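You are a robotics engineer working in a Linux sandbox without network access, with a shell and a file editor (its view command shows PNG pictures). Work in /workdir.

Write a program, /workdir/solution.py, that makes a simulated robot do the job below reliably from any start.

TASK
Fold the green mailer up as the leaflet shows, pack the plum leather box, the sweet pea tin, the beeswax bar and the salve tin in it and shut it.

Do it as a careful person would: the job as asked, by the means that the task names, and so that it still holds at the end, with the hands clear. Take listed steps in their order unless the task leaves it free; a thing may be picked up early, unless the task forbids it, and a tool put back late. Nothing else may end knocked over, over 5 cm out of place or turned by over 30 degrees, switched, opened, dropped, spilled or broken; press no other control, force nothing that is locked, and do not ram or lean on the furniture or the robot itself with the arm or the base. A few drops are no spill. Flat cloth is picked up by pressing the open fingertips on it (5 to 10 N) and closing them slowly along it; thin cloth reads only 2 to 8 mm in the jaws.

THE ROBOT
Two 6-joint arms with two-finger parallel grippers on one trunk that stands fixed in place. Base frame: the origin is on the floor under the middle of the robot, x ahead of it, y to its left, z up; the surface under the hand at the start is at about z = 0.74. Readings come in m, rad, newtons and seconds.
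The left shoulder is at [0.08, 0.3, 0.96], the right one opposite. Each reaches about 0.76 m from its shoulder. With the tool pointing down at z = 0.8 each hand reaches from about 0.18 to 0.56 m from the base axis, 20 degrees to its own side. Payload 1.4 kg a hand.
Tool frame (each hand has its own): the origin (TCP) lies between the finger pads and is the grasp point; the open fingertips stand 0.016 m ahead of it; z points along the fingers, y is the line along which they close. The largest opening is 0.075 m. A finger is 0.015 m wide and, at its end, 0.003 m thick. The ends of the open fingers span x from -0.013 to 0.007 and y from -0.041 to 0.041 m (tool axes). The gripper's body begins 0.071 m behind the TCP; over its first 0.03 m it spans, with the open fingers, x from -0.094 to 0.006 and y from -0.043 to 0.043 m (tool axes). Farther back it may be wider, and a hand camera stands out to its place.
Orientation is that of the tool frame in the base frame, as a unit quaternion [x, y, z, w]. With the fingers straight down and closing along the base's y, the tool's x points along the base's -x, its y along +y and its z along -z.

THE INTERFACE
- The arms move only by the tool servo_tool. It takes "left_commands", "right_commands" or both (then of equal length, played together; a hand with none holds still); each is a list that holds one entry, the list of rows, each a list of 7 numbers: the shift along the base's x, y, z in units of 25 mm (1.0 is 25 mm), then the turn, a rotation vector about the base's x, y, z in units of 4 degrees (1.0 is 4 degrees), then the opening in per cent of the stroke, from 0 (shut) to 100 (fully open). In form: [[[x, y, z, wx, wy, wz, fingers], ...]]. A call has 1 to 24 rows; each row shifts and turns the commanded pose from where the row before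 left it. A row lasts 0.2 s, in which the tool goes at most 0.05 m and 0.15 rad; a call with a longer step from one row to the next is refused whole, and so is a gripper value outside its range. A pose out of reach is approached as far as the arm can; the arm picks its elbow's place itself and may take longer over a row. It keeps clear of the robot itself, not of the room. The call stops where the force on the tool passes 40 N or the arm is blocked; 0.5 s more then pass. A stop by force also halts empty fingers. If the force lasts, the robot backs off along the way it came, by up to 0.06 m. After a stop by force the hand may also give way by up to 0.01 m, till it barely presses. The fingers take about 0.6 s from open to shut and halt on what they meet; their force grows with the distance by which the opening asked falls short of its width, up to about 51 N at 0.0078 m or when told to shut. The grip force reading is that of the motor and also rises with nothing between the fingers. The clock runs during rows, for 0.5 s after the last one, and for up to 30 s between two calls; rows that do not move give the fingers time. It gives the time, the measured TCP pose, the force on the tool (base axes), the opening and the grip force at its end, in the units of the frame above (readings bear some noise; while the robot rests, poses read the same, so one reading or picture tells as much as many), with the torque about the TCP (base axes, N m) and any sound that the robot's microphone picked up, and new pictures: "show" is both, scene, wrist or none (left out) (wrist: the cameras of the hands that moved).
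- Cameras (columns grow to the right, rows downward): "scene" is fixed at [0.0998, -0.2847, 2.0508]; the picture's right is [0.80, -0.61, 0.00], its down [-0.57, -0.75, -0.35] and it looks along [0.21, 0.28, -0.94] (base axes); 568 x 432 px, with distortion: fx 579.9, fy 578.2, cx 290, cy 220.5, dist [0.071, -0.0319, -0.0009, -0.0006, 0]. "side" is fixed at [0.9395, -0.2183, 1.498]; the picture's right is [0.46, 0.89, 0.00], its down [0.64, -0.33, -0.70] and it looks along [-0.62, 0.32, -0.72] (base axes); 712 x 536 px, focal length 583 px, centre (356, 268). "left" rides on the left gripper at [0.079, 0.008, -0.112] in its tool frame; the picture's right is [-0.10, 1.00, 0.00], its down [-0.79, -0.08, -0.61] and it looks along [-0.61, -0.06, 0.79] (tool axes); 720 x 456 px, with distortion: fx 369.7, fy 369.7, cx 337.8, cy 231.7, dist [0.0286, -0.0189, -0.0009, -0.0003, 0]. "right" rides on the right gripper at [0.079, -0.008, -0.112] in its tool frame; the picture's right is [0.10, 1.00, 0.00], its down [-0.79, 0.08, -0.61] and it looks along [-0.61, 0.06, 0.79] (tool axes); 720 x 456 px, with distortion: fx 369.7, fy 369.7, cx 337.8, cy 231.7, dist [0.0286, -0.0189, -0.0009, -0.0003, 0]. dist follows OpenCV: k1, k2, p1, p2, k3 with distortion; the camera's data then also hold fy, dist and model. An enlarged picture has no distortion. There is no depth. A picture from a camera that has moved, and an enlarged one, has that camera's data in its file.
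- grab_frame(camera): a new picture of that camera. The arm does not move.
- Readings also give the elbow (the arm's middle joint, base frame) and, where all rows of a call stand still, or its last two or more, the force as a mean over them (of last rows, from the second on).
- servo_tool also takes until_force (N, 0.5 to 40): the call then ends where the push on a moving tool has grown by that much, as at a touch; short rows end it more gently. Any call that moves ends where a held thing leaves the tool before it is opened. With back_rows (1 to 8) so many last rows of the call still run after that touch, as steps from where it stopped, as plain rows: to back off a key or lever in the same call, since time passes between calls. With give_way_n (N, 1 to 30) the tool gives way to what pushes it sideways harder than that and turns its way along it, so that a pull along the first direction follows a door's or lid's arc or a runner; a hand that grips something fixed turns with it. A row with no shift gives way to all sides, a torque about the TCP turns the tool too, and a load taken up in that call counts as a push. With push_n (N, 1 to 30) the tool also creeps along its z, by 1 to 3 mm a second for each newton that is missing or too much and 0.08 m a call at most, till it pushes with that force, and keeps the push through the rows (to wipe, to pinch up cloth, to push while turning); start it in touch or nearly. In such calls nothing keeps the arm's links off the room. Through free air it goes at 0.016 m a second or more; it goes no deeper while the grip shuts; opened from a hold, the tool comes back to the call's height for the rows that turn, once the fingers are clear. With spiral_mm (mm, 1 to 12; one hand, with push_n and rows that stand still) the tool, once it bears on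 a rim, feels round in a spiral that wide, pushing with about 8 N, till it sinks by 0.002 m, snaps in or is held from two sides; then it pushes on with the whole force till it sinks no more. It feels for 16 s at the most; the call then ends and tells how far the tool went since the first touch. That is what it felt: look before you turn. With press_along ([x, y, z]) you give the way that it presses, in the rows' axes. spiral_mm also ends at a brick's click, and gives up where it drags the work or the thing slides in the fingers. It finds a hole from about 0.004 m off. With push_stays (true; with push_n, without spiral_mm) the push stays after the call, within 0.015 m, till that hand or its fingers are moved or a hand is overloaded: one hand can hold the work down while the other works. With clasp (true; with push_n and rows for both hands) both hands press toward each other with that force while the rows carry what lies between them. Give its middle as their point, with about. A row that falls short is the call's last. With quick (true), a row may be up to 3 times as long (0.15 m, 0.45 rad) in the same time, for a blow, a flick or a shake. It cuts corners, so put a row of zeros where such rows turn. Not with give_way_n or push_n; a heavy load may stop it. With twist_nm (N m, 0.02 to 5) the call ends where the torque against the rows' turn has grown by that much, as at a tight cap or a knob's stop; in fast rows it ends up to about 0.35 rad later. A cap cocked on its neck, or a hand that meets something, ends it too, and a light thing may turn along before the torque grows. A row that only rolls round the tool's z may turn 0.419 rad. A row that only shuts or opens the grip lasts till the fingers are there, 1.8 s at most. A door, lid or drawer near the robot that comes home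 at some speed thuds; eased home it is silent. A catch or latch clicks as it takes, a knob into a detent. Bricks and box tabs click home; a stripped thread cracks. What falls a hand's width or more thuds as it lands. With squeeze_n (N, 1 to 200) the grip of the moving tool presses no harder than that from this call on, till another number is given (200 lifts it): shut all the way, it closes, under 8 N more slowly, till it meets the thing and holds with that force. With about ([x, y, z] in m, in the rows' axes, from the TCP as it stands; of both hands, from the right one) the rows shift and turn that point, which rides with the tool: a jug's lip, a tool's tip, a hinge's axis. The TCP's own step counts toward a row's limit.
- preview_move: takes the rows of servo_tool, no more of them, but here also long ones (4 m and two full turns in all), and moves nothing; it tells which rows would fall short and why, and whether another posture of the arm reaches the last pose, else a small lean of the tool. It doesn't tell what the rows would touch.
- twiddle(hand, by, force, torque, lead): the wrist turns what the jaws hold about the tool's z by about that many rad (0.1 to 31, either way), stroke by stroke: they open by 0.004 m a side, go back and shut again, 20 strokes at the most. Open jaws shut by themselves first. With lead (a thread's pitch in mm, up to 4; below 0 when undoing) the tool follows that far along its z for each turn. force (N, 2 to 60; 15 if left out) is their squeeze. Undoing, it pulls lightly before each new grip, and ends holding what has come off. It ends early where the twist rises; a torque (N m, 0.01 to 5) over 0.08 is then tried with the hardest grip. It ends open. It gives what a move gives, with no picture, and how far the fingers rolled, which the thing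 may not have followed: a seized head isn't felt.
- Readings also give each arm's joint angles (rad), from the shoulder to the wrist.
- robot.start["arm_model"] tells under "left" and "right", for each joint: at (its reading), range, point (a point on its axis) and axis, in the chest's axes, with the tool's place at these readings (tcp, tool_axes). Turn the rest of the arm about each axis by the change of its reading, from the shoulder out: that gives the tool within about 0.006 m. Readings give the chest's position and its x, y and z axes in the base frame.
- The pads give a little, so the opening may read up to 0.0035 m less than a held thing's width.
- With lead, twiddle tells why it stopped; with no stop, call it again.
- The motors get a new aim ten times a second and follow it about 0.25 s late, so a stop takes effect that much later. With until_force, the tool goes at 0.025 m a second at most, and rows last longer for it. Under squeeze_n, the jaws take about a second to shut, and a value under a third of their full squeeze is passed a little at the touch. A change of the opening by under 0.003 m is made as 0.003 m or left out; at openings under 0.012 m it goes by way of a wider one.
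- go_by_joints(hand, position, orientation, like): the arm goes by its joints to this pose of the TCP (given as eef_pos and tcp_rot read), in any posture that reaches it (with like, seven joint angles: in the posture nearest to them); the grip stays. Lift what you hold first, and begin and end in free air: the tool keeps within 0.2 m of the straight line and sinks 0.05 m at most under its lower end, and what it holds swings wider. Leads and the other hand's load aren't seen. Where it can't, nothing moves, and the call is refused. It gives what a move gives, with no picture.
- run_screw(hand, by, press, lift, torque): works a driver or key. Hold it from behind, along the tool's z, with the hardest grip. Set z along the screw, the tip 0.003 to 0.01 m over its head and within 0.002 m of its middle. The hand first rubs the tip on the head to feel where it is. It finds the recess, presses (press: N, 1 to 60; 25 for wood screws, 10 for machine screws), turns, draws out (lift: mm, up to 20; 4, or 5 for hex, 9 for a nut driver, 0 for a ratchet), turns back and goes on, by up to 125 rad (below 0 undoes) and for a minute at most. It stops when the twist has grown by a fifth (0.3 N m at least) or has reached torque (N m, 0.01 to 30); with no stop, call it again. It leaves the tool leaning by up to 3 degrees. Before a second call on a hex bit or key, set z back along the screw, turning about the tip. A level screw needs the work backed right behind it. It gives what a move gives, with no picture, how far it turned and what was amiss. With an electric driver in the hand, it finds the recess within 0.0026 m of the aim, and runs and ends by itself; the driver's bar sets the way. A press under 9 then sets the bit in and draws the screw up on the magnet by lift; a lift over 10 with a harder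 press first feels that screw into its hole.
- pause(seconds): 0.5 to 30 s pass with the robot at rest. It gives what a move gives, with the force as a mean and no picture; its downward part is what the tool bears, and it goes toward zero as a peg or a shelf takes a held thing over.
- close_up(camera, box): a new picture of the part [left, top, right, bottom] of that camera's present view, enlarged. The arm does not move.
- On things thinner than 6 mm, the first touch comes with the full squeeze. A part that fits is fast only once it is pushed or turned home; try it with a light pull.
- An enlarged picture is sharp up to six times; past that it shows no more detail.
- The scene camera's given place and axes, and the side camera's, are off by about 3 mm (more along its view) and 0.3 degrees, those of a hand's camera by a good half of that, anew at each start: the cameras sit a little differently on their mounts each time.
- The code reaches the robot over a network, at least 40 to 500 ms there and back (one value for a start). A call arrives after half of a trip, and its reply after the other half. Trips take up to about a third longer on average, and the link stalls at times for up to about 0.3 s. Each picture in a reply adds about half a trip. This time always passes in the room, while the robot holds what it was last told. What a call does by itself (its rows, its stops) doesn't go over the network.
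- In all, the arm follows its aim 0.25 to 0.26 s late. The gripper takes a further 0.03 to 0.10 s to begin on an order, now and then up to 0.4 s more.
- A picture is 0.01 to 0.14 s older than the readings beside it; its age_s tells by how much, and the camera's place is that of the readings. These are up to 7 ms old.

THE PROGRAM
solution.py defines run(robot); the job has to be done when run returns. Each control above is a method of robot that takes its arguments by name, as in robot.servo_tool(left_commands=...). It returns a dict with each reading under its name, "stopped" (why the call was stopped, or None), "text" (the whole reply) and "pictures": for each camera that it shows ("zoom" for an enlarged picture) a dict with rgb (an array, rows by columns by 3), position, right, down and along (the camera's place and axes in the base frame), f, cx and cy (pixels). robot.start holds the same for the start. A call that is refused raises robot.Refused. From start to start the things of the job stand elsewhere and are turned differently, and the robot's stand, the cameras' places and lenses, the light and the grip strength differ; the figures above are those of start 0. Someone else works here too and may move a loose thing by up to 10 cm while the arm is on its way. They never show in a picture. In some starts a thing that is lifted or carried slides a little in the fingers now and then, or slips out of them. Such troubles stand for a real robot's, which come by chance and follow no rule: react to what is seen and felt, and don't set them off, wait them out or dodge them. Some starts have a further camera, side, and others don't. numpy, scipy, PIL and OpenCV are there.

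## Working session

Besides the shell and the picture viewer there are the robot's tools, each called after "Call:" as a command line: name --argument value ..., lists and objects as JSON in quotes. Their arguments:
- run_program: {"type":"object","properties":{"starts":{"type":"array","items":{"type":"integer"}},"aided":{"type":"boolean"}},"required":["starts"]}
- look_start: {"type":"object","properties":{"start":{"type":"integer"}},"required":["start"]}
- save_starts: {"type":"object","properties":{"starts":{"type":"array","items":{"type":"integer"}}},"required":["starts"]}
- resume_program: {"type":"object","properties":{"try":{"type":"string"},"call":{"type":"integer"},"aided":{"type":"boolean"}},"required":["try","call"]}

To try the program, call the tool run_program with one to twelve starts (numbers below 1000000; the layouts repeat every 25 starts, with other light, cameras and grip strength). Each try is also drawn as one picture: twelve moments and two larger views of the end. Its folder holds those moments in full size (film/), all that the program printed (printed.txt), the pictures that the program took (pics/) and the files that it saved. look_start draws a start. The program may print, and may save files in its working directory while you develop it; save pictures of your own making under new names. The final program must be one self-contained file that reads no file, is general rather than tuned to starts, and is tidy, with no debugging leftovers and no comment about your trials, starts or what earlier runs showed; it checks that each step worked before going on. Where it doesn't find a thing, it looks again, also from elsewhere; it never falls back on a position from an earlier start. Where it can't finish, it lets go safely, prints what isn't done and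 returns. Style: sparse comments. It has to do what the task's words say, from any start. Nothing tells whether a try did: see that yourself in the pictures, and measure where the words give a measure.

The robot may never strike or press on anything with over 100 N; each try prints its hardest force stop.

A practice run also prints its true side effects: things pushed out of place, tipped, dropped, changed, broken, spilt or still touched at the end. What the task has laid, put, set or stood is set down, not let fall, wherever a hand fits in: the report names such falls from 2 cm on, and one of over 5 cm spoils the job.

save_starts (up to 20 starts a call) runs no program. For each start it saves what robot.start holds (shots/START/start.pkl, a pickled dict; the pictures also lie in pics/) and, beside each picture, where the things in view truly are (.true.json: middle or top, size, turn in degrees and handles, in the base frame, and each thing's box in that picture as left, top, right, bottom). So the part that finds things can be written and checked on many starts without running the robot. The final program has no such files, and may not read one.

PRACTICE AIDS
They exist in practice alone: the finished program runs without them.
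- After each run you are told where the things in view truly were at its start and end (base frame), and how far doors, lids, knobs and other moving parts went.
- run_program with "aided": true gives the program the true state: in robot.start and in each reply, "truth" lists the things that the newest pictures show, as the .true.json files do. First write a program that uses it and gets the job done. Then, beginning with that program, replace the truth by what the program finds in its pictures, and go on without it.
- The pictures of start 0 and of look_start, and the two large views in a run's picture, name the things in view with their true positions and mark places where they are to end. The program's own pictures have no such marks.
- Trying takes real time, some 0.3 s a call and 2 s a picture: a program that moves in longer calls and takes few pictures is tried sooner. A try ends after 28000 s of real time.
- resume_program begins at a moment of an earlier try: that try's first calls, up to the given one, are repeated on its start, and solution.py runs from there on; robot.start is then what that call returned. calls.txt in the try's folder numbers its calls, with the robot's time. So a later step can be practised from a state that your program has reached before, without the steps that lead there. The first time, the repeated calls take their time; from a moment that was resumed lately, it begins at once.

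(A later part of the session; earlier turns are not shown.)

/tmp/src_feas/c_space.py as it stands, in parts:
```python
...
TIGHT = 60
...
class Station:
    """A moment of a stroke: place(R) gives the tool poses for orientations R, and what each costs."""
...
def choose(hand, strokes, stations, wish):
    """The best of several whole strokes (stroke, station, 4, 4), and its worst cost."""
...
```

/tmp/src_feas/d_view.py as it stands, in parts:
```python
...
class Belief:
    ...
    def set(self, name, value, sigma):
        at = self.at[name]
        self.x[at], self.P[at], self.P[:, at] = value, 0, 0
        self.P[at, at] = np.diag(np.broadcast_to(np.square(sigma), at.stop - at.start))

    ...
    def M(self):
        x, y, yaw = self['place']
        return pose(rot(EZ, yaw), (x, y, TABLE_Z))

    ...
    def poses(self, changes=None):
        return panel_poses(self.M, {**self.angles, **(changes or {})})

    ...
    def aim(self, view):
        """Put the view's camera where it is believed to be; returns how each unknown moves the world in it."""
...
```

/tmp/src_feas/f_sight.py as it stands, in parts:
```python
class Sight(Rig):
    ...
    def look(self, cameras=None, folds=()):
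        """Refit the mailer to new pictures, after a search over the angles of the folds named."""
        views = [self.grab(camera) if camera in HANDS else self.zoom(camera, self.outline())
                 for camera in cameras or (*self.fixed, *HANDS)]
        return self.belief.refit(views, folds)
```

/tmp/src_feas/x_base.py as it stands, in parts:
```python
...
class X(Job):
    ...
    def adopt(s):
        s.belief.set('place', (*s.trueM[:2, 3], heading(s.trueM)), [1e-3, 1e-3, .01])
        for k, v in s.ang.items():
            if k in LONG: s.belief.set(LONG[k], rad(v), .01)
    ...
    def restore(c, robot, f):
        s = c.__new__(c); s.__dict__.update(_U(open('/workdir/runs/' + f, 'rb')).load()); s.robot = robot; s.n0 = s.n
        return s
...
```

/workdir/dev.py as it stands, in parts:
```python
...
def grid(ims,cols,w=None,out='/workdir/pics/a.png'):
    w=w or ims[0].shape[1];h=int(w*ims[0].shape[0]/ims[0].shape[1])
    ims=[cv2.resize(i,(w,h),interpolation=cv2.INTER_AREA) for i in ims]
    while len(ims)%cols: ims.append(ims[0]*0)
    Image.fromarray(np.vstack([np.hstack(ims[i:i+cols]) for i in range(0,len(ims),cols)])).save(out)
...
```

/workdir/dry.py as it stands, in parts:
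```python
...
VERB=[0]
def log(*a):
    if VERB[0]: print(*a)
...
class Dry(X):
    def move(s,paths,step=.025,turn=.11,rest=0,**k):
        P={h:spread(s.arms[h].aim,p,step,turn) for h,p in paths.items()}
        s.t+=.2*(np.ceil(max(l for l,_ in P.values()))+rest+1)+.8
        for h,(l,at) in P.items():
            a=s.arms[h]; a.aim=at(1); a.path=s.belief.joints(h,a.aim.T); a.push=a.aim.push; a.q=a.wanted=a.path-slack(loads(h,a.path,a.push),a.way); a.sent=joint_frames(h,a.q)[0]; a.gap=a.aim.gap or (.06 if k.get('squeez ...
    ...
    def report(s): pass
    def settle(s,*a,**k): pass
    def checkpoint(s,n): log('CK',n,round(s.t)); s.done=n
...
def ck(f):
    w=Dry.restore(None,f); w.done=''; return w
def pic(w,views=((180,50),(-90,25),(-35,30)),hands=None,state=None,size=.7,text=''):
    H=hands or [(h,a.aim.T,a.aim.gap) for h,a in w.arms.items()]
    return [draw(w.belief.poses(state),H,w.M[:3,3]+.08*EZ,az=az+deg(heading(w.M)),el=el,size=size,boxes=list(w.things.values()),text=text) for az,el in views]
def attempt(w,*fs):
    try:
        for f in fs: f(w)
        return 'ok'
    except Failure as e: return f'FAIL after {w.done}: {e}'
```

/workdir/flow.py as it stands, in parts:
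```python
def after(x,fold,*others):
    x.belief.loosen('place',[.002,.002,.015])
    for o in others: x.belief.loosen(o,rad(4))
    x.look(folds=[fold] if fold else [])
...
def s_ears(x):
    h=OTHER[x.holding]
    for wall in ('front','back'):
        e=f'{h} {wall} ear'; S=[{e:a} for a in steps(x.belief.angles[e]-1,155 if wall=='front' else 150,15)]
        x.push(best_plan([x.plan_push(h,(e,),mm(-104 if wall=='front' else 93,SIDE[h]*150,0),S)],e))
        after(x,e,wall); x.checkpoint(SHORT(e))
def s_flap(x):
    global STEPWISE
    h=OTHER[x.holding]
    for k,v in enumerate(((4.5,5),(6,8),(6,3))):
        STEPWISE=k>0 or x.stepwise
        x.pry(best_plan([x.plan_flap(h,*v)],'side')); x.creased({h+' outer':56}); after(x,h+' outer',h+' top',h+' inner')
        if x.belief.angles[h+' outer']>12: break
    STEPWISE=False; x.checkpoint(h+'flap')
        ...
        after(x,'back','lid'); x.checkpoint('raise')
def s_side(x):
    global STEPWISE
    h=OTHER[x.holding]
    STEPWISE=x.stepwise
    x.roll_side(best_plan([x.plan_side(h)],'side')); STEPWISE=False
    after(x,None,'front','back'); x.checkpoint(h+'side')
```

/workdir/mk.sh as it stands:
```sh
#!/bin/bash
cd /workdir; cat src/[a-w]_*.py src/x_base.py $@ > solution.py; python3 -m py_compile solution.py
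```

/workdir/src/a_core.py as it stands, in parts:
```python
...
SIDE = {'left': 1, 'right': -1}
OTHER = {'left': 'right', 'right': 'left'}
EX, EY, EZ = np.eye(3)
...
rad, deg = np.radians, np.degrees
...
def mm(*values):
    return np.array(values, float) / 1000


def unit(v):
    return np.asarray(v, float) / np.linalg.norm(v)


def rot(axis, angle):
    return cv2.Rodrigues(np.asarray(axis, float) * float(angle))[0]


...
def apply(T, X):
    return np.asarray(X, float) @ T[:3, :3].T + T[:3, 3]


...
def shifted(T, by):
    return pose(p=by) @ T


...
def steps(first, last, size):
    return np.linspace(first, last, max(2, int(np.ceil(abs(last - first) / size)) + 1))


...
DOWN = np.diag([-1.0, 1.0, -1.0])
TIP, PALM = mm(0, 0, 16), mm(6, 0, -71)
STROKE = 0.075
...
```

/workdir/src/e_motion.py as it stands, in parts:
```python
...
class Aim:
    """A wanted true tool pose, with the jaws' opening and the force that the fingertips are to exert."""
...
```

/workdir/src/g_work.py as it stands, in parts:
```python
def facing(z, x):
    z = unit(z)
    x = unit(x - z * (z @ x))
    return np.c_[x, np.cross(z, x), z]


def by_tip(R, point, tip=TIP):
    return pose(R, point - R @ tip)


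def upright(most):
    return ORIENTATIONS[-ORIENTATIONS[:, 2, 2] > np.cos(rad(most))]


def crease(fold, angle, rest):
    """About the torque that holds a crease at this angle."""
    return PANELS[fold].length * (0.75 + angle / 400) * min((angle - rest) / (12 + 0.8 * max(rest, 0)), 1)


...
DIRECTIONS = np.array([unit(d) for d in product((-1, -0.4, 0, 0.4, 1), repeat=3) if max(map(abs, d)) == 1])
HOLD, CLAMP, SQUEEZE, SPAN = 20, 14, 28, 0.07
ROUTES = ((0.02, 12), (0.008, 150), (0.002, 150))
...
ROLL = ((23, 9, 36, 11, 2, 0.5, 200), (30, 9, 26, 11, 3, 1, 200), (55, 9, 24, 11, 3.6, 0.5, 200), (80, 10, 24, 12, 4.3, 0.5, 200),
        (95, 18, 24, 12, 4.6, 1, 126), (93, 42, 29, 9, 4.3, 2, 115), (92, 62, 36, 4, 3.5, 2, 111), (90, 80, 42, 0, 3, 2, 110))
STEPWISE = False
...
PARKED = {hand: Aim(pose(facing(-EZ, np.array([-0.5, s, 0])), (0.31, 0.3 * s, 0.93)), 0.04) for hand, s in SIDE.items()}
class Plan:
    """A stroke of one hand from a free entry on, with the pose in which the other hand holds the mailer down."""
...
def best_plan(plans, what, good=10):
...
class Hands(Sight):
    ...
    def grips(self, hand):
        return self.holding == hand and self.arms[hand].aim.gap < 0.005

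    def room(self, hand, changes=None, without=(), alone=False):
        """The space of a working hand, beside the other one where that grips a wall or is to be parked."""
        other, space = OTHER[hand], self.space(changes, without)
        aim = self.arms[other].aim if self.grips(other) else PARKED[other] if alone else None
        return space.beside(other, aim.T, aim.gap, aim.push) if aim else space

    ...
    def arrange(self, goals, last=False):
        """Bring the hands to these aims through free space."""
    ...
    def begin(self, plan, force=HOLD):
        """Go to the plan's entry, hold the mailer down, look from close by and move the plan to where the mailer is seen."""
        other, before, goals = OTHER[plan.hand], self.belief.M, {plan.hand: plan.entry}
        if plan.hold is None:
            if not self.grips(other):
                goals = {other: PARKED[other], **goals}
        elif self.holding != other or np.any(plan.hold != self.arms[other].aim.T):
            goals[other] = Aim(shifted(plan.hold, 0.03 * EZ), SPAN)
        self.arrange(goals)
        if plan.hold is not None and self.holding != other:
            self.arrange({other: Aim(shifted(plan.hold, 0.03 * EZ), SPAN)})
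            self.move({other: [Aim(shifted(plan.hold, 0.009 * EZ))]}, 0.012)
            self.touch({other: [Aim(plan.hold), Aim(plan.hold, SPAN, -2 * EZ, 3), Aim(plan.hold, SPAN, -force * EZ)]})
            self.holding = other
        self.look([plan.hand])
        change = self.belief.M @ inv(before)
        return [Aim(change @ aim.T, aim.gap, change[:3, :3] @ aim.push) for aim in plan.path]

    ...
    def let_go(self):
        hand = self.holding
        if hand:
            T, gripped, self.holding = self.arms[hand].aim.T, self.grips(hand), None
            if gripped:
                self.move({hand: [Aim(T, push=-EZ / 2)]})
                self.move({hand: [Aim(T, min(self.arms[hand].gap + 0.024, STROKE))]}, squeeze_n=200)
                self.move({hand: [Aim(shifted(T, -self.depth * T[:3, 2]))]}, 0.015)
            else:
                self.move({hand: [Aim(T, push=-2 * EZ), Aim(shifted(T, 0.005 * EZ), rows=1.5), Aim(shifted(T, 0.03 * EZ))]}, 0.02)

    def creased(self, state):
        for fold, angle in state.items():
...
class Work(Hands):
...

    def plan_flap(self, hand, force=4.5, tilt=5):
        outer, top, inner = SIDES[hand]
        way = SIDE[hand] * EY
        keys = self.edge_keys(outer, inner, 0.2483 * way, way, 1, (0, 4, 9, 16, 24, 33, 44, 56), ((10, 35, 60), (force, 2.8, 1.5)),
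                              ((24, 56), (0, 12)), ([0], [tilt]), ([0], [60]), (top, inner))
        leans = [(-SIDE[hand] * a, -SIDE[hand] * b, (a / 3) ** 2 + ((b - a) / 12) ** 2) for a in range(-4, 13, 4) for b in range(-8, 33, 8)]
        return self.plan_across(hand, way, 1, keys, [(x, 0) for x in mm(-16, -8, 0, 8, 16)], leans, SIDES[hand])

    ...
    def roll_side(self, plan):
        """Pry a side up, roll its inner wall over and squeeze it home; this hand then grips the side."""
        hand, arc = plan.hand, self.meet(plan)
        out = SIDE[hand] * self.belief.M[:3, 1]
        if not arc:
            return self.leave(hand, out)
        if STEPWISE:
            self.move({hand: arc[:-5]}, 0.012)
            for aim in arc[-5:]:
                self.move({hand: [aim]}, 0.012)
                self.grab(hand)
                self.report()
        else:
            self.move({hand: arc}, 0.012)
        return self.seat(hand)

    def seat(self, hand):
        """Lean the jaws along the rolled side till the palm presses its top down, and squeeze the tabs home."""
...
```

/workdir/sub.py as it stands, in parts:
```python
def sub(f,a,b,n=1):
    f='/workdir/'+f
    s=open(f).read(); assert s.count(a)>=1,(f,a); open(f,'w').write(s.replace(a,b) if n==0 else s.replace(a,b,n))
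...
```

```bash
cd /workdir
python3 - <<'E'
from sub import *
sub('src/a_core.py','TIP, PALM = mm(0, 0, 16), mm(6, 0, -71)','TIP, PALM, SLANT = mm(0, 0, 16), mm(6, 0, -71), mm(-33, 0, -6.4)')
sub('src/g_work.py','return self.holding == hand and self.arms[hand].aim.gap < 0.005','return self.holding == hand and self.depth > 0')
sub('src/g_work.py',"            self.holding = other\n","            self.holding, self.depth = other, 0\n")
sub('src/g_work.py',"T, gripped, self.holding = self.arms[hand].aim.T, self.grips(hand), None\n            if gripped:","T, self.holding = self.arms[hand].aim.T, None\n            if self.arms[hand].aim.gap < 0.005:")
sub('src/g_work.py',"Aim(shifted(T, 0.03 * EZ))]}, 0.02)\n","Aim(shifted(T, 0.03 * EZ))]}, 0.02)\n            self.arms[hand].contact = TIP\n")
sub('src/g_work.py',"(95, 18, 24, 12, 4.6, 1, 126), (93, 42, 29, 9, 4.3, 2, 115), (92, 62, 36, 4, 3.5, 2, 111), (90, 80, 42, 0, 3, 2, 110))","(95, 18, 24, 12, 4.6, 1, 132), (93, 42, 29, 9, 4.3, 2, 126), (92, 62, 36, 4, 3.5, 2, 117), (90, 80, 42, 0, 3, 2, 111))")
sub('src/g_work.py',"    def plan_flap(",'''    def plan_bridge(self, hand):
        """The open fingers' slanted edges laid across both ears of one side, which holds the front and the back upright."""
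        s, ear, now = SIDE[hand], f'{hand} back ear', self.belief.angles['back']
        angles, ears, gap = steps(now, 92, 10), [ear, f'{hand} front ear'], 0.066
        frames = [self.belief.poses({'back': a})[ear] for a in angles]
        options, strokes = list(product((36, 40, 45, 50), (-0.01, 0, 0.012), (-10, 0, 10))), []
        for lean, along, turn in options:
            R = self.belief.M[:3, :3] @ rot(EZ, rad(turn)) @ rot(EX, -s * rad(lean)) @ facing(-EZ, -s * EY)
            bar = SLANT + along * unit((-88, 0, -73)) + EY * np.sign(R[:, 1] @ self.belief.M[:3, 0]) * (gap / 2 + 0.0025)
            path = [by_tip(R, apply(frame, mm(129.5, s * 134, 1.4)), bar) for frame in frames]
            strokes.append([shifted(path[0], 0.03 * EZ), *path])
        pushes = [-crease('back', a, now - 3) / 0.029 * frame[:3, 0] for a, frame in zip(angles, frames)]
        stations = [Station(self.room(hand), gap)] + [Station(self.room(hand, {'back': a}, ears), gap, push) for a, push in zip(angles, pushes)]
        stations[-1].push = -BRIDGE * EZ
        best, worst = choose(hand, np.array(strokes), stations, [((lean - 41) / 4) ** 2 + (along / 0.008) ** 2 + (turn / 4) ** 2 for lean, along, turn in options])
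        log('   bridge', hand, round(worst), options[best])
        if worst < TIGHT:
            entry, *path = strokes[best]
            return Plan(worst, hand, Aim(entry, gap), [Aim(T, gap, push) for T, push in zip(path, pushes)])

    def bridge(self, plan):
        hand, path = plan.hand, self.begin(plan)
        self.arms[hand].contact = SLANT
        self.move({hand: [Aim(shifted(path[0].T, 0.008 * EZ))]}, 0.012)
        self.settle([hand], 0.004)
        self.move({hand: path + [Aim(path[-1].T, push=-BRIDGE * EZ, rows=3)]}, 0.006)
        self.report()
        self.let_go()
        self.holding, self.depth = hand, 0.03
        for wall in ('front', 'back'):
            self.belief.set(wall, rad(91), rad(2))

    def plan_flap(''')
sub('src/g_work.py','HOLD, CLAMP, SQUEEZE, SPAN = 20, 14, 28, 0.07','HOLD, CLAMP, BRIDGE, SQUEEZE, SPAN = 20, 14, 22, 28, 0.07')
sub('src/g_work.py',"""        else:
            self.move({hand: arc}, 0.012)
        return self.seat(hand)""","""        else:
            self.move({hand: arc[:-3]}, 0.012)
            self.move({hand: arc[-3:]}, 0.007)
        return self.seat(hand)""")
sub('flow.py','def s_side(x):','''def s_bridge(x):
    x.bridge(best_plan([x.plan_bridge(OTHER[x.holding])],'ears')); after(x,None); x.checkpoint('bridge')
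def s_side(x):''')
sub('flow.py',"155 if wall=='front' else 150","158")
E
cat > t9.py <<'E'
from dry import *
VERB[0]=1
w=ck('031_start22/ck_raise.pkl'); w.adopt()
print(attempt(w,s_bridge)); P=pic(w)
print(attempt(w,s_ears,s_flap)); P+=pic(w)
print(attempt(w,s_side)); P+=pic(w)
grid(P,3,'pics/a.png')
E
grep -n "def grid" -A8 dev.py; python3 t9.py
```

```text
10:def grid(ims,cols,w=None,out='/workdir/pics/a.png'):
11-    w=w or ims[0].shape[1];h=int(w*ims[0].shape[0]/ims[0].shape[1])
12-    ims=[cv2.resize(i,(w,h),interpolation=cv2.INTER_AREA) for i in ims]
13-    while len(ims)%cols: ims.append(ims[0]*0)
14-    Image.fromarray(np.vstack([np.hstack(ims[i:i+cols]) for i in range(0,len(ims),cols)])).save(out)
15-def draw(panels,hands,centre,az=-35,el=30,size=.6,boxes=(),W=480,text=''):
16-    """orthographic sketch; hands: list of (hand,T,gap)"""
17-    f=np.array([np.cos(rad(el))*np.cos(rad(az)),np.cos(rad(el))*np.sin(rad(az)),-np.sin(rad(el))]);r=unit(np.cross(f,EZ));d=np.cross(f,r)
18-    P=lambda X:np.round(np.c_[(X-centre)@r,(X-centre)@d]*W/size+(W/2,W*.45)).astype(np.int32)
   bridge right 44 (45, 0, 0)
CK bridge 309
ok
CK Lfe 325
CK Lbe 337
   across left 4 17.0 (((0.016), 0), 1, (-12, -24, 17.0))
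   miss [-0.1  0.  -0. ]
CK leftflap 353
ok
   across left 0 0.0 (((-0.008), 0), 1, (-32, -32, 0.0))
CK leftside 388
okTraceback (most recent call last):
  File "/workdir/t9.py", line 7, in <module>
    grid(P,3,'pics/a.png')
    ~~~~^^^^^^^^^^^^^^^^^^
  File "<string>", line 5, in grid
TypeError: unsupported operand type(s) for /: 'str' and 'int'
```

```bash
cd /workdir; sed -i "s#grid(P,3,'pics/a.png')#grid(P,3)#" t9.py; python3 t9.py | tail -1
```

```text
ok
```

View /workdir/pics/a.png

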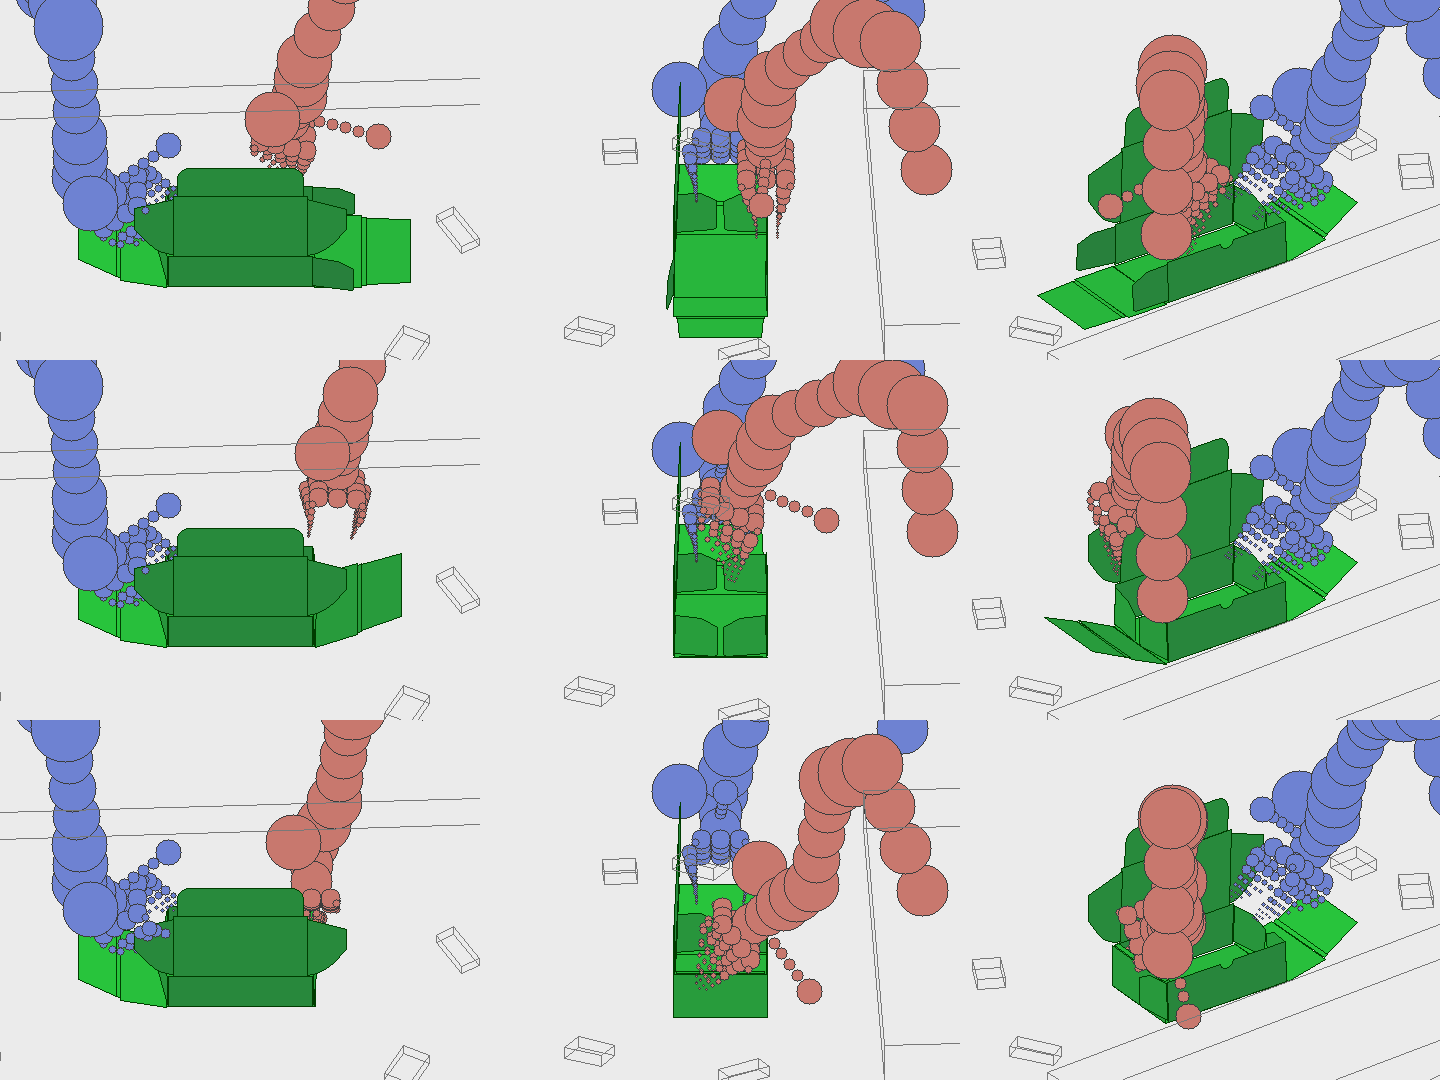

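```bash
cd /workdir; cat > exp.py <<'E'
@guard
def run(robot):
    x=X.restore(robot,'031_start22/ck_raise.pkl'); x.adopt(); x.cheat=True
    s_bridge(x)
    if min(x.ang['front'],x.ang['back'])<86: return
    s_ears(x); s_flap(x); x.stepwise=True; s_side(x)
E
./mk.sh flow.py exp.py
```

```text
(no output)
```

Call:
resume_program --try "031_start22" --call 154 --aided true

```text
start 22: the program ran to its end; ended at 453 s after 94 calls; force stops 0; side effects: gift box left back ear is still touched; picture: runs/035_start22/film.png
truly, at the start (base frame, m): green mailer middle [0.38, -0.007, 0.741], turned -89.0 degrees; plum leather box middle [0.399, -0.413, 0.749], turned -32.0 degrees; green mailer inside top [0.384, -0.007, 0.743], turned -89.0 degrees; sweet pea tin middle [0.583, 0.227, 0.748], turned -30.0 degrees; beeswax bar middle [0.361, 0.309, 0.748], turned 30.0 degrees; salve tin middle [0.517, -0.389, 0.749], turned -178.0 degrees; green mailer left front ear middle [0.278, 0.126, 0.741], turned to -0.0 degrees (shut 90.0, open 0.0); green mailer right inner wall middle [0.385, -0.224, 0.741], turned to 0.0 degrees (shut 90.0, open 0.0); green mailer right wall top middle [0.384, -0.187, 0.741], turned to 0.0 degrees (shut 90.0, open 0.0); green mailer left outer wall middle [0.377, 0.135, 0.741], turned to 0.0 degrees (shut 90.0, open 0.0); green mailer right outer wall middle [0.383, -0.15, 0.741], turned to 0.0 degrees (shut 90.0, open 0.0); green mailer right front ear middle [0.284, -0.144, 0.741], turned to -0.0 degrees (shut 90.0, open 0.0); green mailer left wall top middle [0.376, 0.173, 0.741], turned to 0.0 degrees (shut 90.0, open 0.0); green mailer left inner wall middle [0.375, 0.21, 0.741], turned to 0.0 degrees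 (shut 90.0, open 0.0); green mailer front wall middle [0.28, -0.009, 0.741], turned to 0.0 degrees (shut 90.0, open 0.0); green mailer right back ear middle [0.482, -0.14, 0.741], turned to 0.0 degrees (shut 90.0, open 0.0)
truly, at the end (base frame, m): green mailer middle [0.386, -0.01, 0.742], turned -91.0 degrees; plum leather box middle [0.399, -0.413, 0.749], turned -32.0 degrees; green mailer inside top [0.39, -0.01, 0.743], turned -91.0 degrees; sweet pea tin middle [0.583, 0.227, 0.748], turned -30.0 degrees; beeswax bar middle [0.361, 0.309, 0.748], turned 30.0 degrees; salve tin middle [0.517, -0.389, 0.749], turned -178.0 degrees; green mailer left back ear middle [0.424, 0.095, 0.774], turned to 88.7 degrees (shut 90.0, open 0.0); green mailer left outer wall middle [0.389, 0.131, 0.752], turned to 18.5 degrees (shut 90.0, open 0.0); green mailer left wall top middle [0.389, 0.166, 0.765], turned to 15.0 degrees (shut 90.0, open 0.0); green mailer left front ear middle [0.326, 0.098, 0.786], turned to 86.5 degrees (shut 90.0, open 0.0); green mailer right lid wing middle [0.449, -0.134, 0.876], turned to 1.2 degrees (shut 90.0, open 0.0); green mailer right back ear middle [0.422, -0.122, 0.774], turned to 76.8 degrees (shut 90.0, open 0.0); green mailer right front ear middle [0.323, -0.118, 0.786], turned to 81.7 degrees (shut 90.0, open 0.0); green mailer left lid wing middle [0.454, 0.111, 0.876], turned to -0.1 degrees (shut 90.0, open 0.0); green mailer left inner wall middle [0.39, 0.196, 0.786], turned to 0.5 degrees (shut 90.0, open 0.0); green mailer lid middle [0.452, -0.011, 0.874], turned to 0.7 degrees (shut 90.0, open 0.0)
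truly, parts that move: green mailer left front ear turns from 90 (shut) to 0 (open) degrees: -0 at the start, -0 to 163.6 on the way, 86.5 at the end; green mailer right inner wall turns from 90 (shut) to 0 (open) degrees: 0 at the start, 0 to 0.1 on the way, 0.1 at the end; green mailer right wall top turns from 90 (shut) to 0 (open) degrees: 0 at the start, 0 to 17.9 on the way, 17.9 at the end; green mailer left outer wall turns from 90 (shut) to 0 (open) degrees: 0 at the start, 0 to 50.3 on the way, 18.5 at the end; green mailer right outer wall turns from 90 (shut) to 0 (open) degrees: 0 at the start, 0 to 13.5 on the way, 7.1 at the end; green mailer right front ear turns from 90 (shut) to 0 (open) degrees: -0 at the start, -0 to 83.2 on the way, 81.7 at the end; green mailer left wall top turns from 90 (shut) to 0 (open) degrees: 0 at the start, 0 to 35.6 on the way, 15 at the end; green mailer left inner wall turns from 90 (shut) to 0 (open) degrees: 0 at the start, -0.2 to 12.6 on the way, 0.5 at the end
```

```bash
cd /workdir; cat runs/035_start22/log.txt | cut -c1-240
```

```text
   bridge right 44 (45, 0, 0)
155 303s r [16, -83, 124] e[5, -12, 19] F[1, -2, 1] g66  
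156 305s r [10, -73, 103] e[0, -1, -2] F[0, -1, 2] g66  
   LOOK [68, 64] 157 305s dM [0.1, -0.3] -0.2  Lbe:-10? Lfe:1 Rbe:78 Rfe:82 Router:14 Rtop:18 Rwing:1 back:83 front:90 lid:1
158 307s r [10, -72, 81] e[0, 0, -2] F[0, 0, 2] g66  
159 310s r [-3, -72, 71] e[-3, 0, 0] F[2, -1, 20] g65  
   MID 160 310s dM [0.0, -0.0] 0.0  Lbe:-10? Lfe:1 Rbe:77 Rfe:82 Router:11(14) Rtop:18 Rwing:1 back:90(83) front:90 lid:1
161 312s l [-66, 65, 40] e[3, 1, -1] F[-1, 0, -4] g2  
162 314s l [-69, 68, 40] e[0, 3, -1] F[-1, 0, -3] g26  
163 316s l [-68, 78, 83] e[0, 1, -1] F[-1, 0, -2] g26  
   LOOK [812, 719] 167 316s dM [-0.6, -0.9] -0.2  Lbe:-10? Lfe:1 Rbe:77 Rfe:82 Router:11 Rtop:18 Rwing:1 back:90 front:90 lid:1
CHECKPOINT bridge 167 t=316.0 00:58:59 cpu 2
168 327s l [-115, 146, 71] e[-24, -13, 26] F[-1, -1, 2] g0  
169 331s l [-91, 159, 46] e[-2, 2, 0] F[0, -1, 3] g0  
   LOOK [123, 116] 170 331s dM [-0.5, 0.3] -0.2  Lbe:-10? Lfe:1 Rbe:77 Rfe:83 Router:11 Rtop:18 Rwing:1 back:90 front:90 lid:1
171 333s l [-73, 152, 38] e[-3, 2, 0] F[-3, 1, 2] g0  
172 336s l [-50, 65, 37] e[-5, 0, -1] F[5, 1, -4] g0  
   MID 173 336s dM [0.0, -0.0] 0.0  Lbe:-10? Lfe:164(1) Rbe:77 Rfe:83 Router:11 Rtop:18 Rwing:1 back:90 front:90 lid:1?
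      force left [-0.5 -1.3 -0.5] ff [-1.4 -0.6  0. ]
174 339s l [-24, 141, 54] e[1, 3, 1] F[0, 0, -2] g0  
   LOOK [772, 688] 178 339s dM [-0.5, 0.2] -0.2  Lbe:-10 Lfe:89 Rbe:77 Rfe:83 Router:11 Rtop:18 Rwing:1 back:90? front:90? lid:1?
CHECKPOINT Lfe 178 t=339.3 01:00:17 cpu 5
179 348s l [96, 160, 40] e[0, 1, 0] F[-1, -1, 3] g0  
   LOOK [96, 79] 180 348s dM [0.5, -0.2] 0.1  Lbe:-10 Lfe:89? Rbe:77 Rfe:83 Router:11 Rtop:18 Rwing:1 back:90? front:90 lid:1?
181 351s l [83, 148, 26] e[-2, 1, -2] F[5, 1, -4] g0  
182 354s l [47, 65, 30] e[2, 0, 2] F[0, 1, 3] g0  
   MID 183 354s dM [0.0, -0.0] 0.0  Lbe:163(-10) Lfe:89 Rbe:77 Rfe:83 Router:11 Rtop:18 Rwing:1 back:90 front:90? lid:1?
      force left [ 1.1 -0.8 -0.6] ff [ 1.4 -0.6 -0. ]
184 358s l [23, 132, 49] e[-1, 1, 2] F[0, -1, -2] g0  
   LOOK [736, 676] 188 358s dM [-0.6, 0.2] -0.2  Lbe:88 Lfe:89 Rbe:77 Rfe:83 Router:11 Rtop:18? Rwing:1 back:90? front:90? lid:1?
CHECKPOINT Lbe 188 t=358.0 01:01:21 cpu 8
   across left 0 17.0 (((0.016), 0), 1, (-12, -24, 17.0))
189 367s l [-14, 232, 38] e[-4, 2, -1] F[6, -1, -2] g60  
   LOOK [120, 115] 190 367s dM [0.6, -0.3] -0.1  Lbe:88? Lfe:89? Rbe:77 Rfe:83 Router:11 Rtop:18 Rwing:1 back:90 front:90 lid:1?
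191 370s l [-14, 231, 10] e[-4, 2, -2] F[1, 1, 2] g60  
192 371s l [-14, 231, 9] e[-4, 1, -3] F[-4, 1, 1] g60  
193 373s l [-8, 230, 12] e[2, 0, 0] F[0, 0, -2] g60  
194 374s l [-12, 230, 3] e[-2, 1, 0] F[-1, 0, 6] g59  
195 376s l [-11, 219, 4] e[0, 0, 0] F[-3, 5, 3] g60  
   miss [-0.5  0.4 -0.3]
196 381s l [-14, 115, 122] e[2, -2, 2] F[-3, 4, -1] g60  
   MID 197 381s dM [0.0, -0.0] 0.0  Lbe:88? Lfe:89 Linner:12(-0) Louter:50(0) Ltop:36(0) Rbe:77 Rfe:83 Router:11 Rtop:18 Rwing:1 back:90 front:90 lid:1?
      force left [-0.1 -1.5 -0.8] ff [-0.  -1.7 -0.5]
198 384s l [-16, 132, 150] e[0, 1, 0] F[1, 0, -2] g60  
   LOOK [842, 761] 202 384s dM [-0.6, 0.3] -0.2  Lbe:88? Lfe:89? Linner:12?(6) Louter:50?(20) Ltop:36?(10) Rbe:77 Rfe:83 Router:11 Rtop:18 Rwing:1 back:90 front:90 lid:1
CHECKPOINT leftflap 202 t=383.7 01:02:49 cpu 10
   across left 0 0.0 (((-0.008), 0), 1, (-32, -32, 0.0))
203 391s l [5, 187, 128] e[-3, 2, -3] F[3, -3, 0] g60  
   LOOK [76, 26] 204 391s dM [-0.1, -0.5] 0.4  Lbe:88? Lfe:89? Linner:0(12) Louter:50?(48) Ltop:15(34) Rbe:77 Rfe:83 Router:11 Rtop:18 Rwing:1 back:90(92) front:90 lid:1?
205 393s l [5, 187, 101] e[-3, 1, -3] F[0, 0, 3] g60  
206 395s l [7, 186, 103] e[-1, 1, -1] F[0, 0, -2] g60  
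207 396s l [6, 187, 93] e[-2, 2, -2] F[-1, 0, 2] g60  
208 400s l [-3, 116, 69] e[-10, -3, -9] F[1, 0, 1] g68  
209 401s l [-10, 117, 50] e[-17, 5, -14] F[1, 1, 2] g68  
   MID 211 401s dM [0.0, -0.0] 0.0  Lbe:88 Lfe:89 Louter:20(50) Ltop:15 Rbe:77 Rfe:83 Router:11 Rtop:18 Rwing:1 back:90? front:90 lid:1?
      force left [ 1.   0.4 -1.3] ff [-0.  -0.5 -4.3]
212 404s l [-12, 117, 38] e[-19, 11, -17] F[-2, 2, 3] g53  
   MID 214 404s dM [0.0, -0.0] 0.0  Lbe:88 Lfe:89 Louter:20(50) Ltop:15 Rbe:77 Rfe:83 Router:11 Rtop:18 Rwing:1 back:90? front:90? lid:1?
      force left [ 0.4 -0.1 -0.4] ff [ 0.   0.  -4.6]
215 407s l [-10, 114, 30] e[-17, 11, -15] F[-3, 4, 2] g46  
   MID 217 407s dM [0.0, -0.0] 0.0  Lbe:88 Lfe:89 Louter:20(50) Ltop:15 Rbe:77 Rfe:83 Router:11 Rtop:18 Rwing:1 back:90? front:90? lid:1?
      force left [-0.   0.   0.5] ff [ 0.   0.  -4.5]
218 409s l [-7, 109, 24] e[-14, 8, -12] F[-3, 4, 1] g32  
   MID 220 409s dM [0.0, -0.0] 0.0  Lbe:88 Lfe:89 Louter:20(50) Ltop:15 Rbe:77 Rfe:83 Router:11 Rtop:18 Rwing:1 back:90? front:90? lid:1?
      force left [-0.6  0.3  2.1] ff [ 0.   0.  -3.3]
221 412s l [-3, 108, 18] e[-11, 6, -10] F[-2, 3, 0] g18  
   MID 223 412s dM [0.0, -0.0] 0.0  Lbe:88 Lfe:89 Louter:20(50) Ltop:15 Rbe:77 Rfe:83 Router:11 Rtop:18 Rwing:1 back:90? front:90? lid:1?
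      force left [-0.4  0.1  2.2] ff [ 0.   0.  -2.5]
224 416s l [33, 105, 36] e[-2, 2, -2] F[1, 0, 3] g12  
   MID 225 416s dM [0.0, -0.0] 0.0  Lbe:88 Lfe:89 Louter:20(50) Ltop:15 Rbe:77 Rfe:83 Router:11 Rtop:18? Rwing:1 back:90? front:90? lid:1?
226 419s l [28, 110, 22] e[-6, 6, -5] F[-1, 1, 7] g13  
   MID 227 419s dM [0.0, -0.0] 0.0  Lbe:86(88) Lfe:89 Louter:20(50) Ltop:15 Rbe:77 Rfe:83 Router:11 Rtop:18 Rwing:1 back:90? front:90? lid:1?
      force left [ 0.8 -0.3 -1.7] ff [ 0.  0. -4.]
228 421s l [30, 109, 24] e[-5, 5, -3] F[-2, 3, 16] g13  
   MID 229 421s dM [0.0, -0.0] 0.0  Lbe:86(88) Lfe:90 Louter:20(50) Ltop:15 Rbe:77 Rfe:83 Router:11 Rtop:18 Rwing:1 back:90? front:90? lid:1?
230 423s l [32, 109, 26] e[-3, 5, -2] F[-2, 2, 25] g13  
   MID 231 423s dM [0.0, -0.0] 0.0  Lbe:86(88) Lfe:90 Louter:20(50) Ltop:15 Rbe:77 Rfe:83 Router:6(11) Rtop:18? Rwing:1 back:90? front:92 lid:1?
232 426s l [31, 110, 24] e[-4, 6, -4] F[-2, 3, 31] g13  
   MID 233 426s dM [0.0, -0.0] 0.0  Lbe:86(88) Lfe:90 Louter:20(50) Ltop:15 Rbe:77 Rfe:83 Router:3(11) Rtop:18? Rwing:1 back:90? front:92 lid:1?
234 433s l [31, 111, 23] e[-4, 7, -5] F[-4, 5, 32] g11  
   MID 235 433s dM [0.0, -0.0] 0.0  Lbe:85(88) Lfe:89 Louter:20(50) Ltop:15 Rbe:77 Rfe:83 Router:1(11) Rtop:18? Rwing:1 back:90? front:92 lid:1?
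236 436s l [31, 105, 23] e[-4, 2, -5] F[-4, 4, 30] g2  
   MID 237 436s dM [0.0, -0.0] 0.0  Lbe:88 Lfe:90 Louter:19(50) Ltop:15 Rbe:77 Rfe:83 Router:2(11) Rtop:18? Rwing:1 back:90? front:92 lid:1?
238 439s l [32, 98, 23] e[-3, -6, -5] F[0, -1, 2] g40  
   MID 239 439s dM [0.0, -0.0] 0.0  Lbe:88 Lfe:87(89) Louter:18(50) Ltop:15 Rbe:77 Rfe:83 Router:6(11) Rtop:18? Rwing:1 back:89 front:92? lid:1?
      force left [ 1.2  1.  -2.7] ff [ 0.  0. -2.]
240 442s l [32, 102, 38] e[-3, -2, 0] F[1, -1, -2] g40  
   MID 241 442s dM [0.0, -0.0] 0.0  Lbe:88 Lfe:86(89) Louter:18(50) Ltop:15 Rbe:77 Rfe:83 Router:7(11) Rtop:18? Rwing:1 back:89? front:92? lid:1?
242 445s l [32, 105, 38] e[-3, 1, 0] F[2, -3, 0] g2  
243 448s r [2, -72, 99] e[2, 1, -2] F[-1, -1, -2] g66  
244 450s l [35, 104, 42] e[0, 0, 4] F[0, 1, 11] g2  
   LOOK [608, 494] 248 450s dM [-0.6, 0.1] -0.0  Lbe:89 Lfe:86(25) Linner:0(88) Louter:18(11) Ltop:15(88) Rbe:77 Rfe:82 Router:7(10) Rtop:18? Rwing:1 back:89? front:92?(53) lid:1
CHECKPOINT leftside 248 t=449.6 01:07:09 cpu 14
END 01:07:09 cpu 14
```

```bash
cd /workdir; cat > exp.py <<'E'
@guard
def run(robot):
    x=X.restore(robot,'035_start22/ck_leftflap.pkl'); x.cheat=False
    x.ang.update(Louter=20,Ltop=15,Linner=0); x.adopt()
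    x.stepwise=True; s_side(x)
    if x.ang['Ltop']<78: return
    s_side(x)
    x.let_go(); x.arrange(PARKED); x.look(); x.checkpoint('box')
E
./mk.sh flow.py exp.py
```

```text
(no output)
```

Call:
resume_program --try "035_start22" --call 202 --aided true

```text
start 22: the program ran to its end; ended at 447 s after 45 calls; force stops 0; side effects: gift box left side is still touched; gift box left inner is still touched; picture: runs/036_start22/film.png
truly, at the start (base frame, m): green mailer middle [0.38, -0.007, 0.741], turned -89.0 degrees; plum leather box middle [0.399, -0.413, 0.749], turned -32.0 degrees; green mailer inside top [0.384, -0.007, 0.743], turned -89.0 degrees; sweet pea tin middle [0.583, 0.227, 0.748], turned -30.0 degrees; beeswax bar middle [0.361, 0.309, 0.748], turned 30.0 degrees; salve tin middle [0.517, -0.389, 0.749], turned -178.0 degrees; green mailer left front ear middle [0.278, 0.126, 0.741], turned to -0.0 degrees (shut 90.0, open 0.0); green mailer right inner wall middle [0.385, -0.224, 0.741], turned to 0.0 degrees (shut 90.0, open 0.0); green mailer right wall top middle [0.384, -0.187, 0.741], turned to 0.0 degrees (shut 90.0, open 0.0); green mailer left outer wall middle [0.377, 0.135, 0.741], turned to 0.0 degrees (shut 90.0, open 0.0); green mailer right outer wall middle [0.383, -0.15, 0.741], turned to 0.0 degrees (shut 90.0, open 0.0); green mailer right front ear middle [0.284, -0.144, 0.741], turned to -0.0 degrees (shut 90.0, open 0.0); green mailer left wall top middle [0.376, 0.173, 0.741], turned to 0.0 degrees (shut 90.0, open 0.0); green mailer left inner wall middle [0.375, 0.21, 0.741], turned to 0.0 degrees (shut 90.0, open 0.0); green mailer front wall middle [0.28, -0.009, 0.741],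 turned to 0.0 degrees (shut 90.0, open 0.0); green mailer right back ear middle [0.482, -0.14, 0.741], turned to 0.0 degrees (shut 90.0, open 0.0)
truly, at the end (base frame, m): green mailer middle [0.395, -0.011, 0.741], turned -93.0 degrees; plum leather box middle [0.399, -0.413, 0.749], turned -32.0 degrees; green mailer inside top [0.399, -0.011, 0.743], turned -93.0 degrees; sweet pea tin middle [0.583, 0.227, 0.748], turned -30.0 degrees; beeswax bar middle [0.361, 0.309, 0.748], turned 30.0 degrees; salve tin middle [0.517, -0.389, 0.749], turned -178.0 degrees; green mailer left inner wall middle [0.401, 0.091, 0.778], turned to 110.4 degrees (shut 90.0, open 0.0); green mailer left outer wall middle [0.401, 0.097, 0.776], turned to 90.2 degrees (shut 90.0, open 0.0); green mailer left wall top middle [0.401, 0.094, 0.811], turned to 69.7 degrees (shut 90.0, open 0.0); green mailer left back ear middle [0.438, 0.092, 0.774], turned to 89.8 degrees (shut 90.0, open 0.0); green mailer left front ear middle [0.361, 0.097, 0.777], turned to 89.8 degrees (shut 90.0, open 0.0); green mailer right lid wing middle [0.453, -0.137, 0.876], turned to 1.2 degrees (shut 90.0, open 0.0); green mailer right front ear middle [0.347, -0.119, 0.777], turned to 78.2 degrees (shut 90.0, open 0.0); green mailer right back ear middle [0.425, -0.124, 0.774], turned to 78.1 degrees (shut 90.0, open 0.0); green mailer left lid wing middle [0.469, 0.108, 0.876], turned to -0.1 degrees (shut 90.0, open 0.0); green mailer lid middle [0.461, -0.015, 0.874], turned to 0.7 degrees (shut 90.0, open 0.0)
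truly, parts that move: green mailer left front ear turns from 90 (shut) to 0 (open) degrees: -0 at the start, -0 to 163.6 on the way, 89.8 at the end; green mailer right inner wall turns from 90 (shut) to 0 (open) degrees: 0 at the start, 0 to 0.1 on the way, 0.1 at the end; green mailer right wall top turns from 90 (shut) to 0 (open) degrees: 0 at the start, 0 to 17.9 on the way, 17.9 at the end; green mailer left outer wall turns from 90 (shut) to 0 (open) degrees: 0 at the start, 0 to 90.4 on the way, 90.2 at the end; green mailer right outer wall turns from 90 (shut) to 0 (open) degrees: 0 at the start, 0 to 13.5 on the way, 11 at the end; green mailer right front ear turns from 90 (shut) to 0 (open) degrees: -0 at the start, -0 to 83.3 on the way, 78.2 at the end; green mailer left wall top turns from 90 (shut) to 0 (open) degrees: 0 at the start, 0 to 90.4 on the way, 69.7 at the end; green mailer left inner wall turns from 90 (shut) to 0 (open) degrees: 0 at the start, -0.2 to 110.4 on the way, 110.4 at the end
```

```bash
cd /workdir; cat runs/036_start22/log.txt | sed 's/Rwing:1?* //; s/lid:1?*//' | cut -c1-220
```

```text
   across left 0 0.0 (((-0.008), 0), 1, (-32, -32, 0.0))
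203 390s l [9, 271, 71] e[-3, 1, -3] F[0, -1, 2] g52  
   LOOK [102, 97] 204 390s dM [0.7, 0.5] -0.1  Lbe:88? Lfe:89? Louter:20? Ltop:15 Rbe:77 Rfe:83 Router:11 Rtop:18 back:90 front:90 
205 392s l [10, 271, 45] e[-3, 1, -2] F[1, 0, 3] g52  
206 394s l [9, 271, 37] e[-3, 1, -2] F[-1, -1, 2] g52  
207 399s l [12, 107, 84] e[3, -11, 5] F[1, 2, 5] g69  
208 400s l [11, 104, 67] e[3, -7, 2] F[1, 0, 4] g69  
   MID 210 400s dM [0.7, 0.5] -0.1  Lbe:89 Lfe:90 Linner:11(0) Louter:87(20) Ltop:81(15) Rbe:77 Rfe:83 Router:11 Rtop:18 back:90 front:90 
      force left [-0.4  1.2 -3.5] ff [-0.  -0.5 -4.3]
211 403s l [10, 105, 62] e[2, 0, 7] F[-4, 5, 11] g53  
   MID 213 403s dM [0.7, 0.5] -0.1  Lbe:89 Lfe:89 Linner:31(0) Louter:80(20) Ltop:80(15) Rbe:77 Rfe:83 Router:11 Rtop:18? back:90? front:90? 
      force left [ 2.3 -1.  -9.3] ff [ 0.   0.  -4.6]
214 406s l [11, 94, 52] e[3, -8, 6] F[-2, 2, 7] g46  
   MID 216 406s dM [0.7, 0.5] -0.1  Lbe:89 Lfe:89 Linner:61(0) Louter:83(20) Ltop:63(15) Rbe:77 Rfe:83 Router:11 Rtop:18? back:90? front:90? 
      force left [ 1.   0.9 -6.3] ff [ 0.   0.  -4.5]
217 409s l [7, 96, 34] e[-1, -4, -3] F[-2, 2, 3] g30  
   MID 219 409s dM [0.7, 0.5] -0.1  Lbe:90 Lfe:90 Linner:65(0) Louter:88(20) Ltop:86(15) Rbe:77 Rfe:83 Router:11 Rtop:18 back:90? front:90? 
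      force left [-1.3  1.7  0.8] ff [ 0.   0.  -3.3]
220 411s l [6, 100, 31] e[-2, -2, 3] F[-6, 4, 8] g20  
   MID 222 411s dM [0.7, 0.5] -0.1  Lbe:90 Lfe:90 Linner:74(0) Louter:89(20) Ltop:90(15) Rbe:77 Rfe:83 Router:11 Rtop:18 back:90? front:90? 
      force left [ 0.9  0.7 -1.8] ff [ 0.   0.  -2.5]
223 416s l [29, 103, 34] e[-6, -1, -3] F[-1, 0, 4] g14  
   MID 224 416s dM [8.8, -0.2] -3.1  Lbe:90 Lfe:90 Linner:101(0) Louter:90(20) Ltop:72(15) Rbe:78 Rfe:79(83) Router:11 Rtop:18 back:90? front:90? 
225 419s l [32, 102, 34] e[-3, -1, 5] F[-7, 1, 14] g14  
   MID 226 419s dM [8.8, -0.2] -3.1  Lbe:90 Lfe:90 Linner:103(0) Louter:90(20) Ltop:71(15) Rbe:78 Rfe:78(83) Router:11 Rtop:18 back:90? front:90? 
      force left [  8.   -0.8 -10.7] ff [ 0.  0. -4.]
227 421s l [35, 101, 36] e[0, -3, 7] F[-7, 4, 22] g14  
   MID 228 421s dM [8.8, -0.2] -3.1  Lbe:90 Lfe:90 Linner:103(0) Louter:90(20) Ltop:71(15) Rbe:78 Rfe:78(83) Router:11 Rtop:18 back:90? front:90? 
229 423s l [34, 102, 33] e[-1, -2, 5] F[-6, 2, 28] g14  
   MID 230 423s dM [8.8, -0.2] -3.1  Lbe:90 Lfe:90 Linner:103(0) Louter:90(20) Ltop:71(15) Rbe:78 Rfe:78(83) Router:11 Rtop:18 back:90? front:90? 
231 426s l [34, 104, 33] e[-1, 0, 5] F[-7, 2, 33] g14  
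   MID 232 426s dM [8.8, -0.2] -3.1  Lbe:90 Lfe:90 Linner:103(0) Louter:90(20) Ltop:71(15) Rbe:78 Rfe:78(83) Router:11 Rtop:18 back:90? front:90? 
233 428s l [34, 104, 33] e[-1, 0, 5] F[-7, 2, 34] g14  
   MID 234 428s dM [8.8, -0.2] -3.1  Lbe:90 Lfe:90 Linner:103(0) Louter:90(20) Ltop:71(15) Rbe:78 Rfe:78(83) Router:11 Rtop:18 back:90? front:90? 
235 431s l [34, 103, 33] e[-2, 0, 5] F[-8, 5, 35] g13  
   MID 236 431s dM [8.8, -0.2] -3.1  Lbe:90(89) Lfe:90(89) Linner:103(0) Louter:90(20) Ltop:70(15) Rbe:78 Rfe:78(83) Router:11 Rtop:18 back:90? front:90? 
237 434s l [32, 91, 32] e[-3, -12, 4] F[-2, -3, 7] g40  
   MID 238 434s dM [8.8, -0.2] -3.1  Lbe:90 Lfe:90 Linner:102(0) Louter:90(20) Ltop:72(15) Rbe:78 Rfe:78(83) Router:11 Rtop:18? back:90 front:90? 
      force left [ 6.8  0.5 -8.4] ff [ 0.  0. -2.]
239 436s l [31, 100, 38] e[-4, -3, 0] F[1, -2, -1] g40  
   MID 240 436s dM [8.8, -0.2] -3.1  Lbe:90 Lfe:90 Linner:102(0) Louter:90(20) Ltop:72(15) Rbe:78 Rfe:78(83) Router:11 Rtop:18? back:90? front:90? 
241 440s l [31, 104, 39] e[-4, 1, 1] F[2, -1, -1] g9  
242 442s r [3, -72, 98] e[2, 0, -2] F[0, 0, -2] g66  
243 444s l [34, 102, 43] e[-2, -1, 5] F[1, 0, 14] g9  
   LOOK [534, 447] 247 444s dM [-0.5, -0.3] 0.4  Lbe:90 Lfe:90 Linner:110(90) Louter:90 Ltop:70(90) Rbe:78 Rfe:78 Router:11 Rtop:18? back:90? front:90?(83) 
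CHECKPOINT leftside 247 t=444.3 01:19:18 cpu 4
END 01:19:18 cpu 4
```

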